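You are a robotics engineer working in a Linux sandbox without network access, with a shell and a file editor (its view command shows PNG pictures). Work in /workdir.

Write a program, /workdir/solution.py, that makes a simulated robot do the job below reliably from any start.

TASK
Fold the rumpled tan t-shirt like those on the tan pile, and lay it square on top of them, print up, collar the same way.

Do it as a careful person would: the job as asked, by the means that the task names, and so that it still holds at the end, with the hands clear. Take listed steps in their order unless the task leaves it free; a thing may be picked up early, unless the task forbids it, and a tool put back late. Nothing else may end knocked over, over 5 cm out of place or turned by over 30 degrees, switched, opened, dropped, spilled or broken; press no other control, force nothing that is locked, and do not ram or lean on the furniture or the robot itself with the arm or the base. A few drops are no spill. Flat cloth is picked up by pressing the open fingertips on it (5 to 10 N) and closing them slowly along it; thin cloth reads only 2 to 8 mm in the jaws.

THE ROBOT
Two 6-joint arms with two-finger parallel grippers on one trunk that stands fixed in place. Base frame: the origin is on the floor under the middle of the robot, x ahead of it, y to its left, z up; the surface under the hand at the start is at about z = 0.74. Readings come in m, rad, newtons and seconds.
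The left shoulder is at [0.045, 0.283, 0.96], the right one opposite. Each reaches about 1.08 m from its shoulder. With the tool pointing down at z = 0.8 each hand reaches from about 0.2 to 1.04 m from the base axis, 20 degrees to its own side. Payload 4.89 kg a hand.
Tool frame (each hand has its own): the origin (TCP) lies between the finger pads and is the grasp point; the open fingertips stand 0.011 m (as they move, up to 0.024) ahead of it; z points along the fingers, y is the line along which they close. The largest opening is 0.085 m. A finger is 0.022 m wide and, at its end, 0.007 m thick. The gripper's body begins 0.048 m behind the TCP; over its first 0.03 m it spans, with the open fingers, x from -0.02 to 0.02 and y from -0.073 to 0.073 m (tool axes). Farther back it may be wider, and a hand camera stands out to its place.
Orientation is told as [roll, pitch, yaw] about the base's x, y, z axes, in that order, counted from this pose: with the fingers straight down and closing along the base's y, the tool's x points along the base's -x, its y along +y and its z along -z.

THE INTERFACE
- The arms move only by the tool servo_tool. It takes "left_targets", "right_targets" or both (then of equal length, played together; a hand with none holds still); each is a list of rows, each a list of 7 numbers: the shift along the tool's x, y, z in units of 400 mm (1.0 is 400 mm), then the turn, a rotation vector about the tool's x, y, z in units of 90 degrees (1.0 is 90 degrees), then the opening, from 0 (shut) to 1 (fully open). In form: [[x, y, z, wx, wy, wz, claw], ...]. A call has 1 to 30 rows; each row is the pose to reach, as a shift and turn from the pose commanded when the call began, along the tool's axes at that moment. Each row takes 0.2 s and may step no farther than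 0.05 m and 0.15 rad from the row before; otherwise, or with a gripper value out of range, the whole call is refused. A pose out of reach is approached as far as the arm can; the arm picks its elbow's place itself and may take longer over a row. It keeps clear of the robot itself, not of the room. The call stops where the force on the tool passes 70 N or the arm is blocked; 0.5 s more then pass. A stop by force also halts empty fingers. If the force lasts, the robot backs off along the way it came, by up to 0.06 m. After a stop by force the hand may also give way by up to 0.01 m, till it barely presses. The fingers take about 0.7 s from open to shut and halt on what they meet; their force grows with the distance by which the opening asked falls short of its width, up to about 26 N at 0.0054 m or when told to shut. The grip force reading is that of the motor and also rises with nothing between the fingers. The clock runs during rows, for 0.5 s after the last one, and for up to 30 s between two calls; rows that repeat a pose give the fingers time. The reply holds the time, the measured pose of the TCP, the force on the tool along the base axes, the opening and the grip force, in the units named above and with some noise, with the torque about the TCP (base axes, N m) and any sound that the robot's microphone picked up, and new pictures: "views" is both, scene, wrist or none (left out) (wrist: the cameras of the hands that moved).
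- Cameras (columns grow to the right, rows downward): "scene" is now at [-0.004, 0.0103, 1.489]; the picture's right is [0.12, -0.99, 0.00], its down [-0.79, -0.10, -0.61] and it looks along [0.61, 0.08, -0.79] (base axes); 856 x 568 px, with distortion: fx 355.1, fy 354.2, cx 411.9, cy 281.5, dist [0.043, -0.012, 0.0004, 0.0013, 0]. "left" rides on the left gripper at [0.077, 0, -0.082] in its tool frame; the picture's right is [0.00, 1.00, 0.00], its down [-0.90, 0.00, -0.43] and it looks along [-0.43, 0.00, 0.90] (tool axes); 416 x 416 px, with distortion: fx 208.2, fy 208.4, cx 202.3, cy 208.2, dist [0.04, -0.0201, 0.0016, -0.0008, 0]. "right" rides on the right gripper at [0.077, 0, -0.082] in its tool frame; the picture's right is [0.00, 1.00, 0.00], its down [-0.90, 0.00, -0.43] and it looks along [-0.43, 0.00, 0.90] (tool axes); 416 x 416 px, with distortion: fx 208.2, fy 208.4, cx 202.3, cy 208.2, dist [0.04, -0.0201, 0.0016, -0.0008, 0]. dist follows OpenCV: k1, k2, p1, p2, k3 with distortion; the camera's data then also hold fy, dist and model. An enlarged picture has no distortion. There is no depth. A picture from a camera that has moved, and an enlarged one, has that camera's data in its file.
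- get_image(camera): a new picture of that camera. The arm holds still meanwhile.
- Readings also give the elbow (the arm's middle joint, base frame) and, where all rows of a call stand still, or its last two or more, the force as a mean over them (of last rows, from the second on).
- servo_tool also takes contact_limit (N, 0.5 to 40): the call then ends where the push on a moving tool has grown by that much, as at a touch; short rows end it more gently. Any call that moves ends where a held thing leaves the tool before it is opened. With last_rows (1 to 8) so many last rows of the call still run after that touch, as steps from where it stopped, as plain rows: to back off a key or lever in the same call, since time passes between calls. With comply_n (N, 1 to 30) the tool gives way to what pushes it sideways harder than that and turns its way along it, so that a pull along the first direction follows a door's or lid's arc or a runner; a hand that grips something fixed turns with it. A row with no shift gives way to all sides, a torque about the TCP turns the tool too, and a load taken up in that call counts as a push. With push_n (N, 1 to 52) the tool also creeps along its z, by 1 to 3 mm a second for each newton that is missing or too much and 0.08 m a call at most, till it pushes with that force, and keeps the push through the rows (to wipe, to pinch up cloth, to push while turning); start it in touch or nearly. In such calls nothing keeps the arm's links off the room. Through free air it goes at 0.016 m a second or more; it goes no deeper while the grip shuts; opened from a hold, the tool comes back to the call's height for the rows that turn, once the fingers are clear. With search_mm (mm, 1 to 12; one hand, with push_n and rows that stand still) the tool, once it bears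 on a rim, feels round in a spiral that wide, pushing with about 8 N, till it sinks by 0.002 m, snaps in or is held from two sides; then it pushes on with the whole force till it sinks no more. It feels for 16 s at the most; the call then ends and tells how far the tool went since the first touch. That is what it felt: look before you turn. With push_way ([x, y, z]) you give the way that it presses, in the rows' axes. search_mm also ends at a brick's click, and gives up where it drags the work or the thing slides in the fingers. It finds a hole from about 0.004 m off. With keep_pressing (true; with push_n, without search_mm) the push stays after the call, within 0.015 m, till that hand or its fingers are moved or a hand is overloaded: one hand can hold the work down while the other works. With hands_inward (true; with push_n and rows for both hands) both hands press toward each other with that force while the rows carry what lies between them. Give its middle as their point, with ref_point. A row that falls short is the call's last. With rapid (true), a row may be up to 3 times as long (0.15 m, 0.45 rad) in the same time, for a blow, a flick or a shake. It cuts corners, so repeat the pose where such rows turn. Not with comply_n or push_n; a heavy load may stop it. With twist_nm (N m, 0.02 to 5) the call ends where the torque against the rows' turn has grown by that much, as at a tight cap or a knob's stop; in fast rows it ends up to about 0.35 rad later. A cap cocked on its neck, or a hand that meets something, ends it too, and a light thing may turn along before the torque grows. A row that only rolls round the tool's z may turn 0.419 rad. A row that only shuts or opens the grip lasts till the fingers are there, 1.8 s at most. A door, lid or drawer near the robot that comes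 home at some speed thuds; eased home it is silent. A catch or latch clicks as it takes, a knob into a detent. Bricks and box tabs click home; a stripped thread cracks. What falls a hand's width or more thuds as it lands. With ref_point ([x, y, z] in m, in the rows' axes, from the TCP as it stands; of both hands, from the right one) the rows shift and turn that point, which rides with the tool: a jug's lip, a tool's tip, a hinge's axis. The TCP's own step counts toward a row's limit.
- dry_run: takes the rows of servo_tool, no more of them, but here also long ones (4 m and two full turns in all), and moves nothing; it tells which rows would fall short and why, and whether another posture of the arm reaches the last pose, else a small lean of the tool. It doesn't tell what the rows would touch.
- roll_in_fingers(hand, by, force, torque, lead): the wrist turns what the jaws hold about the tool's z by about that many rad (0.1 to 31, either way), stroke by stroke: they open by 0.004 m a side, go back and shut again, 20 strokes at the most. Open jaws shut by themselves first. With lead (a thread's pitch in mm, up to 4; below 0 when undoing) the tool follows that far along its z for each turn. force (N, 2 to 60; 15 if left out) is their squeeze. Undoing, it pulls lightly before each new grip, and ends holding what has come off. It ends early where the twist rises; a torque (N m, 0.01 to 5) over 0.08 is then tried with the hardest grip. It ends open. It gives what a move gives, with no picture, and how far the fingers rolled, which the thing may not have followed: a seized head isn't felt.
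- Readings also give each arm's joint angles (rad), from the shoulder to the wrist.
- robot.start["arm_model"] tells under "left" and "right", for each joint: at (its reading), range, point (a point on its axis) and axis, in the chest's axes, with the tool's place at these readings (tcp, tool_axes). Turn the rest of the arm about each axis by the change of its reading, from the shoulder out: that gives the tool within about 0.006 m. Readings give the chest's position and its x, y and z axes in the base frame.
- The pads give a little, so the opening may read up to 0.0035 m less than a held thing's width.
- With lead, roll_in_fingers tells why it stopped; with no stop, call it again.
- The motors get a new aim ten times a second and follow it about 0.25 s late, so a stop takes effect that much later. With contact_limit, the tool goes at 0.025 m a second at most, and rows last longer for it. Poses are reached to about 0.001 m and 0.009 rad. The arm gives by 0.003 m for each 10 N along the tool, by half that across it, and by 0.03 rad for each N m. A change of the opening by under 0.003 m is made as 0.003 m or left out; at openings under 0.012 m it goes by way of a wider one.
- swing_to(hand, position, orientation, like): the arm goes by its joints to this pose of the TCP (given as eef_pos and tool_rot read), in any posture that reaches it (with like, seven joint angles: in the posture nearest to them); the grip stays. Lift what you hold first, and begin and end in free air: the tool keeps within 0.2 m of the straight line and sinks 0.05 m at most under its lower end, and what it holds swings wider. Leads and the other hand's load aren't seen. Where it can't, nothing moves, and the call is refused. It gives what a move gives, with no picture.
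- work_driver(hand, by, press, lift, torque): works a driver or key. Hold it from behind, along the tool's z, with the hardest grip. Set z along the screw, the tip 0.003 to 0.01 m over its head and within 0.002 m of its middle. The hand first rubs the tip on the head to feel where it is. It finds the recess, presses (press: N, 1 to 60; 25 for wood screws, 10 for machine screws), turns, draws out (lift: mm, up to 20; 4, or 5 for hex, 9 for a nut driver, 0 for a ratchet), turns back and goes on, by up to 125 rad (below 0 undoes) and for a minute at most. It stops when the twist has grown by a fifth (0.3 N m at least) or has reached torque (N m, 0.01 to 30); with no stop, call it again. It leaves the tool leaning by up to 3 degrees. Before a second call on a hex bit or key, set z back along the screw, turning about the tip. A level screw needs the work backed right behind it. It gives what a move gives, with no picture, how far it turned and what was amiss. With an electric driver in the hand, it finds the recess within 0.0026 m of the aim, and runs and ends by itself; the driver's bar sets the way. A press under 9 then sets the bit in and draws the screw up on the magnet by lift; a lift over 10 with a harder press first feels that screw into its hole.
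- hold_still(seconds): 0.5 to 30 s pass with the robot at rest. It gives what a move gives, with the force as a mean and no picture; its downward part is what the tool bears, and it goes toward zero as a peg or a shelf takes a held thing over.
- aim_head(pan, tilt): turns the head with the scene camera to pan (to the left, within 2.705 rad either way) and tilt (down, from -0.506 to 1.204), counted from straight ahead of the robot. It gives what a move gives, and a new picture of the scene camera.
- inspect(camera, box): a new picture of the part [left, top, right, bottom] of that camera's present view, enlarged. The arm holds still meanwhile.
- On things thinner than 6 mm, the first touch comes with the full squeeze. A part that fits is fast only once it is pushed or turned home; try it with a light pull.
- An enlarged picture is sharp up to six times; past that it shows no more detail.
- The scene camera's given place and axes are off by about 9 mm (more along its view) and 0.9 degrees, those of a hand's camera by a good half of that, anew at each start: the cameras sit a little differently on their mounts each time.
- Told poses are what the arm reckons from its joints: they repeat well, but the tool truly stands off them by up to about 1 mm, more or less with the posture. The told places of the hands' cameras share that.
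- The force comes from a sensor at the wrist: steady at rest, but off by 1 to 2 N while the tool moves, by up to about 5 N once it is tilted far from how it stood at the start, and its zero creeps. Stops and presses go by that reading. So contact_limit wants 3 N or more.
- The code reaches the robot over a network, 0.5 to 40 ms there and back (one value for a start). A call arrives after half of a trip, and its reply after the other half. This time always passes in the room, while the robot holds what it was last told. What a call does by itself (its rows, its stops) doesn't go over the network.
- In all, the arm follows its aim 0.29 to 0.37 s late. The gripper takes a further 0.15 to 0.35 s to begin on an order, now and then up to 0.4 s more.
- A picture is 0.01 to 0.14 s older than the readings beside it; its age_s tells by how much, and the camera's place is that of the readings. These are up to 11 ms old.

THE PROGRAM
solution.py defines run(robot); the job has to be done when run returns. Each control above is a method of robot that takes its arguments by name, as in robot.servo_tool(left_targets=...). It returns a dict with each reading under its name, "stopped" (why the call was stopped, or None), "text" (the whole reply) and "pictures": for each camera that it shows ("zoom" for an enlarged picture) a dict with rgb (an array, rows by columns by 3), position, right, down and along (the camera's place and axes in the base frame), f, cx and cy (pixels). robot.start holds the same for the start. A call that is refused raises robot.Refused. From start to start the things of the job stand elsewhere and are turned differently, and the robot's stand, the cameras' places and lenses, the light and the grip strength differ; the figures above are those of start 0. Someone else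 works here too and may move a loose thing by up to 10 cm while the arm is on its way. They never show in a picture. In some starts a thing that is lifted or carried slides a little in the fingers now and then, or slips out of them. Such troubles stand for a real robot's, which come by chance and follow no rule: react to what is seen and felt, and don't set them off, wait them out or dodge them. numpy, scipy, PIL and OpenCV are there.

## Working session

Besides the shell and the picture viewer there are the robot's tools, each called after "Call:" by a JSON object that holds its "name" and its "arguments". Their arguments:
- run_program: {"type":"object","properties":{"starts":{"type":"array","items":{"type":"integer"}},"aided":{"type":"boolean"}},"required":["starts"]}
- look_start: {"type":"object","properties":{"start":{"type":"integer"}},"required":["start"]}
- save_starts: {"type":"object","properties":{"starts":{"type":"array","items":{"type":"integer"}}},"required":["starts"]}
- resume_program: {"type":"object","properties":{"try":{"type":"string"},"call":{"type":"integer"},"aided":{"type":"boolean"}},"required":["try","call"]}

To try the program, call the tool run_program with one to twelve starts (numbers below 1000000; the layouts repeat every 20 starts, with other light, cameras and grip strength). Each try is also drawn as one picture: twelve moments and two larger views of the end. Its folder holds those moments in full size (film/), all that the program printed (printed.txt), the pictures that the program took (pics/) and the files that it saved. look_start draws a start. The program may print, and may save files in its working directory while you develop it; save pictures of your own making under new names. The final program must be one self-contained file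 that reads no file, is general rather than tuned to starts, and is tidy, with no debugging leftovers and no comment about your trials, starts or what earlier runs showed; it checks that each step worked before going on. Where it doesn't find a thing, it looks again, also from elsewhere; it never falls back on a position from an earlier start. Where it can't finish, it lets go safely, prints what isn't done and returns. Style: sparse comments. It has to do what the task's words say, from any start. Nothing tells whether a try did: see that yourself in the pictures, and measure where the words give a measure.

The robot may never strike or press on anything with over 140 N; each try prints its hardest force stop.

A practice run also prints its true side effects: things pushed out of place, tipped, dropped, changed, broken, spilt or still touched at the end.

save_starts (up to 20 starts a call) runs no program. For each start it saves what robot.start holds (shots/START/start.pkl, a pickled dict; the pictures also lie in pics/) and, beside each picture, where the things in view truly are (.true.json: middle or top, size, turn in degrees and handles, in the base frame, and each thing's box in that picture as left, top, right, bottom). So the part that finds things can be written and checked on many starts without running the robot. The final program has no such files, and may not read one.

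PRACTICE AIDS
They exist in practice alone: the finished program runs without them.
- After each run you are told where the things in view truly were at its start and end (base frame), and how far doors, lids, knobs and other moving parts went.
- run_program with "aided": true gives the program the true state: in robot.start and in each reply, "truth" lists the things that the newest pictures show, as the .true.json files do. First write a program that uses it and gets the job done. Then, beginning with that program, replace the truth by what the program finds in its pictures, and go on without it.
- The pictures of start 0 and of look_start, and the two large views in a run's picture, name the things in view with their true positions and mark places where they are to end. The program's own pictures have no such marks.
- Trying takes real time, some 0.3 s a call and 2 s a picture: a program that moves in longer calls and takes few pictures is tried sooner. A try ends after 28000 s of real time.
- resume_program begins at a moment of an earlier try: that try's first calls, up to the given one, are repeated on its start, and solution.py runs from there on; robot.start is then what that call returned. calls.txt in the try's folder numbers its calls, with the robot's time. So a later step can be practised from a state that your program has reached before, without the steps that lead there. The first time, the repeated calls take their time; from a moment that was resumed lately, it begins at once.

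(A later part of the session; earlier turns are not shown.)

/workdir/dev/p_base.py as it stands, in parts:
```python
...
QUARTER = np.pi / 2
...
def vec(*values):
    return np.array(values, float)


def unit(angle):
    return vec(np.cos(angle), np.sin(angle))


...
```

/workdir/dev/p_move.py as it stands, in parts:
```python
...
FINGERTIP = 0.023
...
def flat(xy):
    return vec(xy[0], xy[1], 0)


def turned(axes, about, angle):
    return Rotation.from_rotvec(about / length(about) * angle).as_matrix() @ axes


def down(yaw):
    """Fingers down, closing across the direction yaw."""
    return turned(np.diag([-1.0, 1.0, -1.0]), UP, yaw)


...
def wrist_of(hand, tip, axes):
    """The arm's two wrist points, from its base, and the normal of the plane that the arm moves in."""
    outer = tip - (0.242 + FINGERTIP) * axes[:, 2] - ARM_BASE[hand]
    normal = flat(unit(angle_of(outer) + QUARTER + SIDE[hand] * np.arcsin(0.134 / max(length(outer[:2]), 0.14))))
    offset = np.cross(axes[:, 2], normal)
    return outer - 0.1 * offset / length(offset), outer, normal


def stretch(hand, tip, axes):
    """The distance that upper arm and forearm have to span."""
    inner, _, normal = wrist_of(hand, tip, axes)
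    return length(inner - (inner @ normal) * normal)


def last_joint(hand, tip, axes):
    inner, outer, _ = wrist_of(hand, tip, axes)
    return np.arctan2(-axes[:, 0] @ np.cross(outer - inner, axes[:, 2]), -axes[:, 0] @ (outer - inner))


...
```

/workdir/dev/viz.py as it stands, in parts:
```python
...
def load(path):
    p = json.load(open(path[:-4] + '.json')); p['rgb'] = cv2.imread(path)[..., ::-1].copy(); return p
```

View /workdir/pics/t.png

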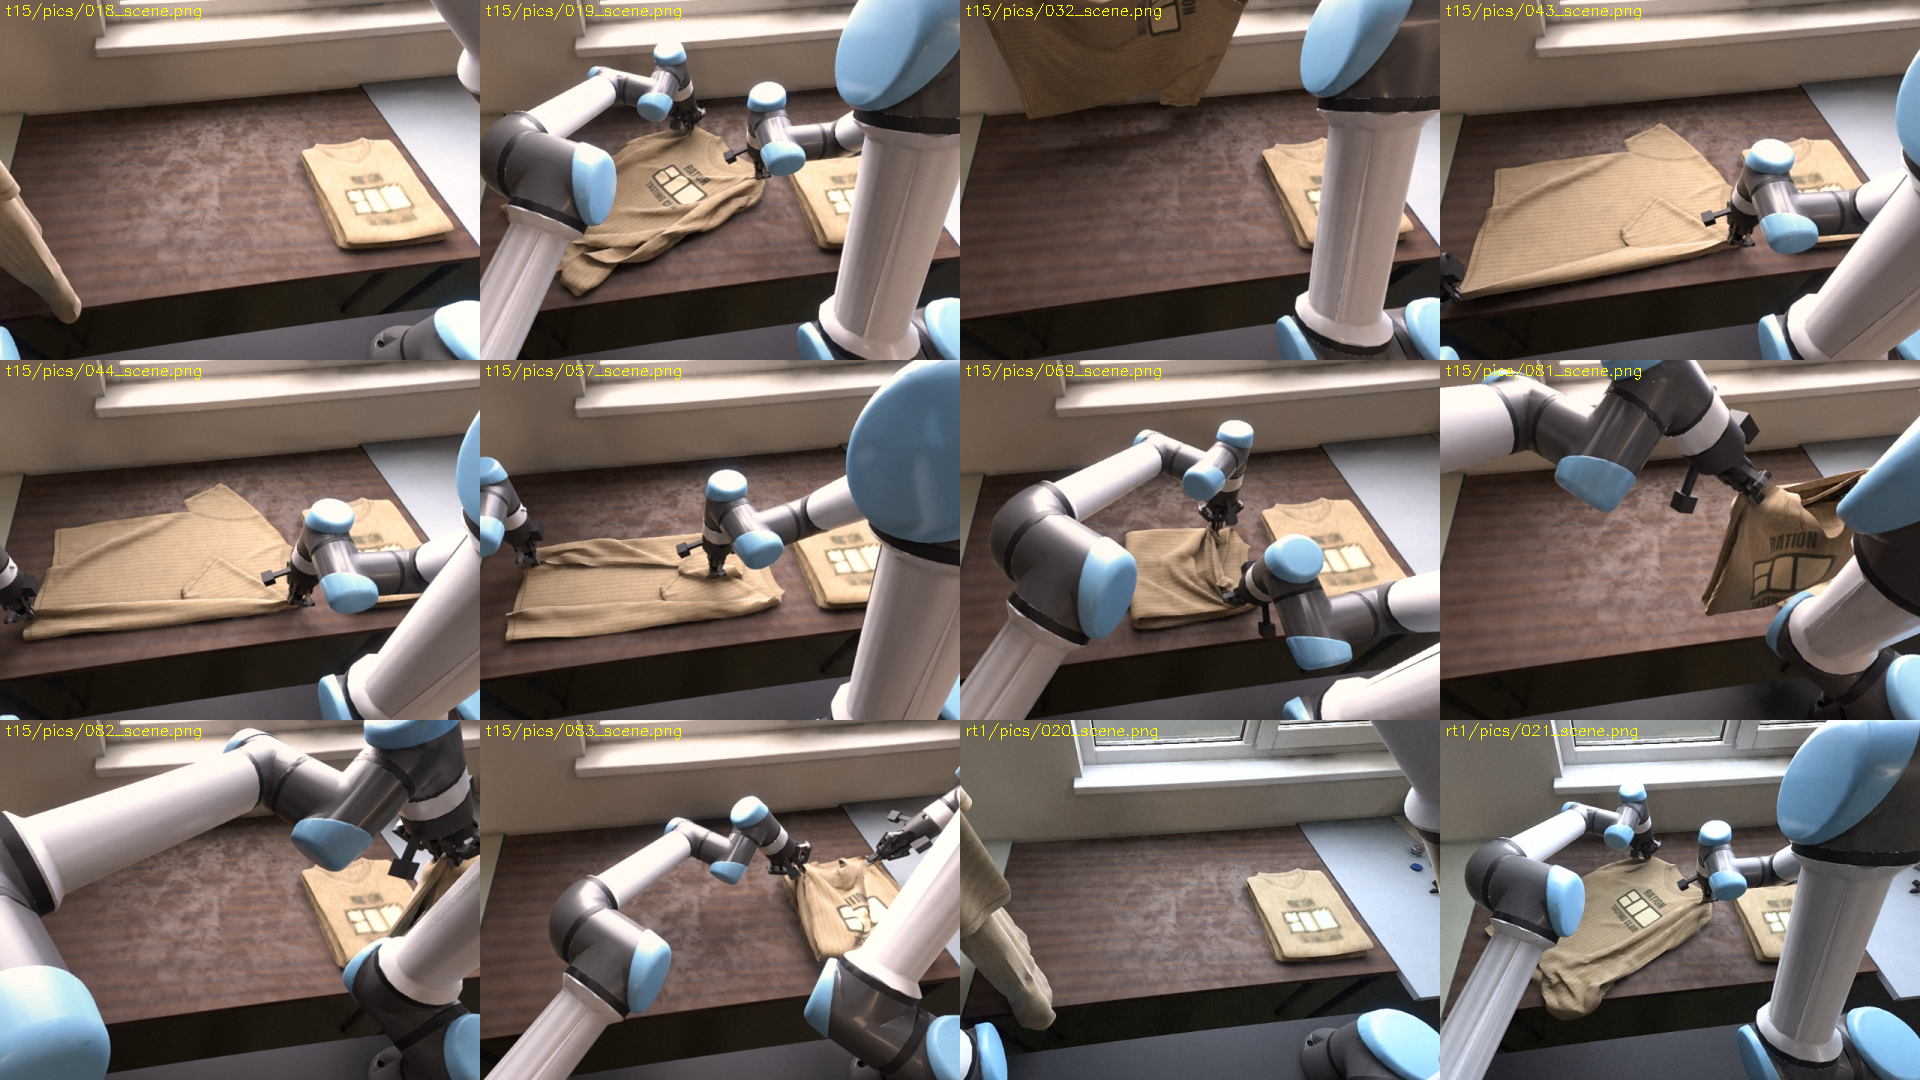

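```bash
cd /workdir; cat dev/fake2.py dev/kin.py; python - <<'E'
exec(open('dev/p_base.py').read()+open('dev/p_move.py').read())
import pickle
s=pickle.load(open('shots/0/start.pkl','rb'))
print([ (j['range']) for j in s['arm_model']['right']['joints']] if 'joints' in s['arm_model']['right'] else s['arm_model']['right'])
for tilt in (0.3,0):
  ax=turned(down(0),flat(unit(-QUARTER)),tilt)
  tip=vec(.357,-.271,.807)+FINGERTIP*ax[:,2]
  print(ax[:,2],stretch('right',tip,ax),wrist_of('right',tip,ax),last_joint('right',tip,ax))
E
for s in 0 1 2 3 8 13 15 5 12 19 10; do grep "fold_hem/move" runs/006_start$s/log.txt | cut -c30-200; done
```

```text
import sys, pickle, os, numpy as np, importlib.util, types
sys.path.insert(0, '/workdir/dev')
from scipy.spatial.transform import Rotation as Rot
import kin
spec = importlib.util.spec_from_file_location('sol', '/workdir/solution.py'); m = importlib.util.module_from_spec(spec); spec.loader.exec_module(m)
OFF = {5: (.05, -.05), 9: (.05, -.05), 6: (.05, 0), 10: (0, .05), 11: (0, -.05), 12: (.1, .1), 18: (.1, .05), 19: (.1, 0), 7: (.1, 0)}
VERB = '-v' in sys.argv
class Fake:
    Refused = RuntimeError
    def __init__(self, n):
        self.start = pickle.load(open(f'/workdir/shots/{n}/start.pkl', 'rb')); self.s = dict(self.start); self.n = 0
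        self.P = {h: (np.array(self.s[h+'_eef_pos']), kin.ori()) for h in kin.HANDS}; self.q6 = {}
    def servo_tool(self, **k):
        self.n += 1; rows = {}; self.s = dict(self.s)
        for h in kin.HANDS:
            t = k.get(h + '_targets')
            if t:
                p, R = self.P[h]; rows[h] = [(p + R @ np.array(r[:3]) * .4, R @ Rot.from_rotvec(np.array(r[3:6]) * np.pi / 2).as_matrix()) for r in t]
                for a, b in zip([(p, R)] + rows[h], rows[h]):
                    if np.linalg.norm(a[0]-b[0]) > .0485 or Rot.from_matrix(a[1].T @ b[1]).magnitude() > .14: print('  STEP', self.n, h, np.linalg.norm(a[0]-b[0]), Rot.from_matrix(a[1].T @ b[1]).magnitude())
                n = len(t); self.s[h+'_opening'] = max(t[-1][6] * .085, .004)
        worst = (9,); st = q6 = 0; q5 = 9; lean = 0
        for i in range(n):
            for h in rows: self.P[h] = rows[h][i]
            L = {h: kin.links(h, *self.P[h]) for h in kin.HANDS}
            worst = min(worst, kin.clear(L['left'][0], L['right'][0]) + (i,)); st = max(st, *[L[h][1] for h in L]); q6 = max(q6, *[abs(L[h][2]) for h in L])
            q5 = min(q5, *[np.sin(L[h][3]) for h in L])
        import traceback
        where = '/'.join([f.name for f in traceback.extract_stack() if f.name not in ('play', 'run', '<module>', 'call', 'servo_tool', 'move', 'travel', 'wrapped')][-2:])
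        if VERB or worst[0] < 0.02 or st > 0.806 or q6 > 2.85 or q5 < .4: print(f'  {self.n} {where} n={n} clear {worst[0]:.3f} {worst[1:]} st {st:.3f} q6 {q6:.2f} sinq5 {q5:.2f}', *[f'{self.P[h][0].round(2)} {np.degrees(np.arccos(min(1,-self.P[h][1][2,2]))):.0f}' for h in kin.HANDS])
        self.s['time_s'] += n * .2 + .5
        for h in kin.HANDS:
            p, R = self.P[h]
            self.s[h+'_ft_force'] = [0, 0, k.get('push_n', 0)]
            self.s[h+'_eef_pos'] = list(p); self.s[h+'_tool_rot'] = list(Rot.from_matrix(R @ kin.DOWN).as_euler('xyz'))
        if 'tauten' in where:
            self.pull = getattr(self, 'pull', 0) + .35; self.s['right_ft_force'] = [0, self.pull**2, 0]
        return self.s
    def aim_head(self, **k): return self.s
    def inspect(self, **k): return {'pictures': {'zoom': self.start['pictures']['scene']}}
TOP = [(0, .018), (.04, .014), (.06, .009), (.079, 0), (.088, .01), (.098, .019), (.125, .032), (.14, .037)]
FULL = TOP + [(.205, .07), (.36, .19), (.29, .3), (.235, .27), (.235, .688)]
def shape(frame, left, right):
    u, v = np.array(left + [(-a, b) for a, b in right[::-1]]).T
    return m.Shape(m.polygon(frame.xy(u, v)))
os.makedirs('/tmp/fake', exist_ok=True); os.chdir('/tmp/fake')
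import json
for n in map(int, [a for a in sys.argv[1:] if a != '-v']):
    d = np.array(OFF.get(n, (0, 0))); print('start', n, d)
    t = [t for t in json.load(open(f'/workdir/shots/{n}/pics/000_scene.true.json'))['things'] if t['name'] == 'tan t-shirt'][0]
    a, c = np.array(t['own_corners'][2:4]); yaw = np.arctan2(-(c - a)[0], (c - a)[1]) - 0.045
    table = types.SimpleNamespace(near=.27+d[0], far=.977+d[0], left=.437+d[1], right=-.762+d[1], cloth=lambda *a, **k: state['shape'].mask, tone=lambda v, h: (state['shape'].mask * 1., state['shape'].mask | True))
    pile = types.SimpleNamespace(height=.037, size=[.272, .349], frame=m.Frame(d + (.696, -.563), 0.02), mask=m.polygon(d + [(.34, -.7), (.69, -.7), (.69, -.43), (.34, -.43)]))
    state = {'shape': shape(m.Frame(np.array(t['neck'][:2]) + .017 * m.unit(yaw), yaw), FULL[:-1] + [(.2, .35)], FULL[:-1] + [(.2, .35)])}
    m.fit_mounts = lambda views: {c: np.zeros(6) for c in m.CAMERAS}; m.Table = lambda v: table
    def find_pile(self, *a): self.views_from({"right": m.camera_over(d + (.516, -.563), 0.5, np.pi/2)}); self.pile = pile
    m.Job.find_pile = find_pile
    if not hasattr(m, 'orig'): m.orig = {k: getattr(m.Job, k) for k in m.FILM}
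    S = TOP + [(.14, .688)]; Q = TOP + [(.14, .36)]
    for name, (l, r) in zip(m.FILM, ((FULL, FULL), (FULL, S), (S, S), (Q, Q))):
        def wrapped(self, *a, name=name, l=l, r=r):
            f = m.orig[name](self, *a); state['shape'] = shape(f, l, r); return f
        setattr(m.Job, name, wrapped)
    f = Fake(n); m.run(f); print('  time', round(f.s['time_s']), 'calls', f.n)
from lib import *
def links(h, p, R):
    w5 = p - 0.242 * R[:, 2]; w = w5 - BASE[h]
    r = max(np.hypot(w[0], w[1]), 0.14)
    a = np.arctan2(w[1], w[0]) + SIDE[h] * np.arcsin(0.134 / r)
    lat = np.array([-np.sin(a), np.cos(a), 0.0]); d = unit(a)
    n = np.cross(R[:, 2], lat); n /= np.linalg.norm(n)
    w4 = w5 - 0.1 * n; q = w4 - BASE[h]; x, z = q @ d, q[2]; D = min(np.hypot(x, z), 0.8169)
    al = np.arctan2(z, x) + np.arccos((0.425**2 + D*D - 0.392**2) / (2*0.425*D))
    e = BASE[h] + 0.425 * (np.cos(al) * d + np.sin(al) * UP); inn = -SIDE[h] * lat
    caps = [(BASE[h] + .137*inn, e + .137*inn, .06), (e + .17*inn, e - .03*inn, .062), (e + .007*inn, w4 - .127*inn, .045), (w4 - .17*inn, w4, .045), (w4 - .05*n, w5, .045), (w5 - .05*R[:,2], p - .06*R[:,2], .045),
            (p - .07*R[:,2] + .05*R[:,1], p - .07*R[:,2] - .05*R[:,1], .025), (p - .082*R[:,2] + .077*R[:,0], p - .082*R[:,2], .022)]
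    q6 = np.arctan2(-R[:,0] @ np.cross(n, R[:,2]), -R[:,0] @ n)
    return caps, np.hypot(x, z), q6, np.arccos(R[:,2] @ lat)
def clear(A, B):
    t = np.linspace(0, 1, 10)[:, None]; best = (9, 0, 0)
    for i, (a, b, r) in enumerate(A):
        for j, (c, d, s) in enumerate(B):
            best = min(best, (np.linalg.norm((a + t*(b-a))[:, None] - (c + t*(d-c))[None], axis=-1).min() - r - s, i, j))
    return best
def check(rows, every=3):
    n = len(rows['left'])
    for k in list(range(0, n, every)) + [n-1]:
        L = {h: links(h, *rows[h][k][:2]) for h in HANDS}
        c = clear(L['left'][0], L['right'][0])
        print(k, *[f"{h[0]} {rows[h][k][0].round(2)} lean {np.degrees(np.arccos(-rows[h][k][1][2,2])):.0f} st {L[h][1]:.3f} q6 {L[h][2]:.2f} q5 {L[h][3]:.2f}|" for h in HANDS], f"clear {c[0]:.3f} {c[1:]}")
{'at': [-0.0103, 0.39846, 0.0, 1.47602, 1.87588, 1.5701, -0.011], 'range': [[-2.96706, 2.96706], [-1.65806, 1.95477], [0.0, 0.0], [0.03491, 2.86234], [-1.15192, 4.76475], [-2.96706, 2.96706], [-3.05433, 3.05433]], 'point': [[0.06, -0.42, 0.0], [0.0614, -0.282, 0.0], [0.0614, -0.282, 0.0], [0.225, -0.4147, 0.3917], [0.599, -0.4186, 0.2744], [0.6003, -0.2916, 0.2744], [0.7005, -0.2926, 0.1746]], 'axis': [[0.0, 0.0, 1.0], [0.0104, 0.9999, 0.0], [0.0, 0.0, 0.0], [0.0104, 0.9999, 0.0], [-0.0104, -0.9999, 0.0], [-0.9999, 0.0104, -0.0013], [0.0014, 0.0007, -1.0]], 'slides': [False, False, False, False, False, False, False], 'tcp': [0.7006, -0.2925, 0.0325], 'tool_axes': [[-1.0, -0.0006, -0.0014], [-0.0006, 1.0, 0.0007], [0.0014, 0.0007, -1.0]]}
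[ 2.95520207e-01  1.80953938e-17 -9.55336489e-01] 0.14743161951086978 (array([0.13013558, 0.14277761, 0.04869668]), array([0.22548411, 0.149     , 0.07819143]), array([-0.06512091,  0.99787738,  0.        ])) -0.06226412550620251
[ 0.  0. -1.] 0.22262637149422917 (array([0.19712448, 0.14401194, 0.089     ]), array([0.297, 0.149, 0.089]), array([-0.04988055,  0.99875519,  0.        ])) -0.04990125772835449
148.9 real=1473 | l [0.602, -0.264, 0.823] F=[0.9, 0.0, 0.0] o=3.2 g=7.2 | r [0.349, -0.273, 0.834] F=[-0.9, 0.6, 0.0] o=3.5 g=25.4 
142.9 real=1418 | l [0.626, -0.281, 0.788] F=[-0.9, -0.3, 1.0] o=2.5 g=6.4 | r [0.357, -0.271, 0.807] F=[1.1, -0.1, 0.1] o=3.1 g=4.7 
136.8 real=1449 | l [0.593, -0.247, 0.82] F=[0.1, 0.3, 0.5] o=5.9 g=13.8 | r [0.342, -0.253, 0.821] F=[-0.6, -0.5, 0.5] o=4.8 g=22.9 
141.4 real=1578 | l [0.604, -0.253, 0.819] F=[-0.2, -0.4, -0.2] o=2.4 g=4.3 | r [0.341, -0.255, 0.824] F=[-0.1, 0.5, -0.1] o=4.5 g=19.5 
137.3 real=1381 | l [0.642, -0.296, 0.789] F=[-0.9, 0.1, -0.2] o=5.2 g=6.2 | r [0.375, -0.287, 0.79] F=[0.2, 0.2, 0.5] o=2.8 g=30.7 
138.2 real=1616 | l [0.587, -0.243, 0.82] F=[-0.5, -0.4, 0.0] o=3.6 g=38.6 | r [0.336, -0.25, 0.832] F=[0.0, 0.1, -0.6] o=3.6 g=13.9 
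147.2 real=1647 | l [0.613, -0.273, 0.791] F=[0.0, 0.9, 1.1] o=2.8 g=31.8 | r [0.346, -0.26, 0.82] F=[0.2, 0.4, 0.1] o=3.6 g=4.1 
140.1 real=1465 | l [0.643, -0.315, 0.786] F=[0.3, 0.8, 0.9] o=2.8 g=34.4 | r [0.392, -0.33, 0.799] F=[0.3, 0.4, 0.0] o=3.2 g=34.7 
142.3 real=1387 | l [0.701, -0.176, 0.788] F=[-7.0, 0.8, 1.1] o=3.6 g=39.0 | r [0.44, -0.183, 0.789] F=[6.3, -0.5, 0.6] o=2.4 g=39.1 
148.7 real=1524 | l [0.696, -0.272, 0.787] F=[0.6, 0.4, 0.5] o=4.3 g=4.9 | r [0.447, -0.281, 0.79] F=[-0.5, -0.5, 1.5] o=6.8 g=15.2 
132.4 real=1421 | l [0.61, -0.23, 0.791] F=[0.6, 1.3, 0.9] o=4.8 g=26.1 | r [0.345, -0.239, 0.789] F=[0.5, 0.2, 0.8] o=3.5 g=25.8 
```

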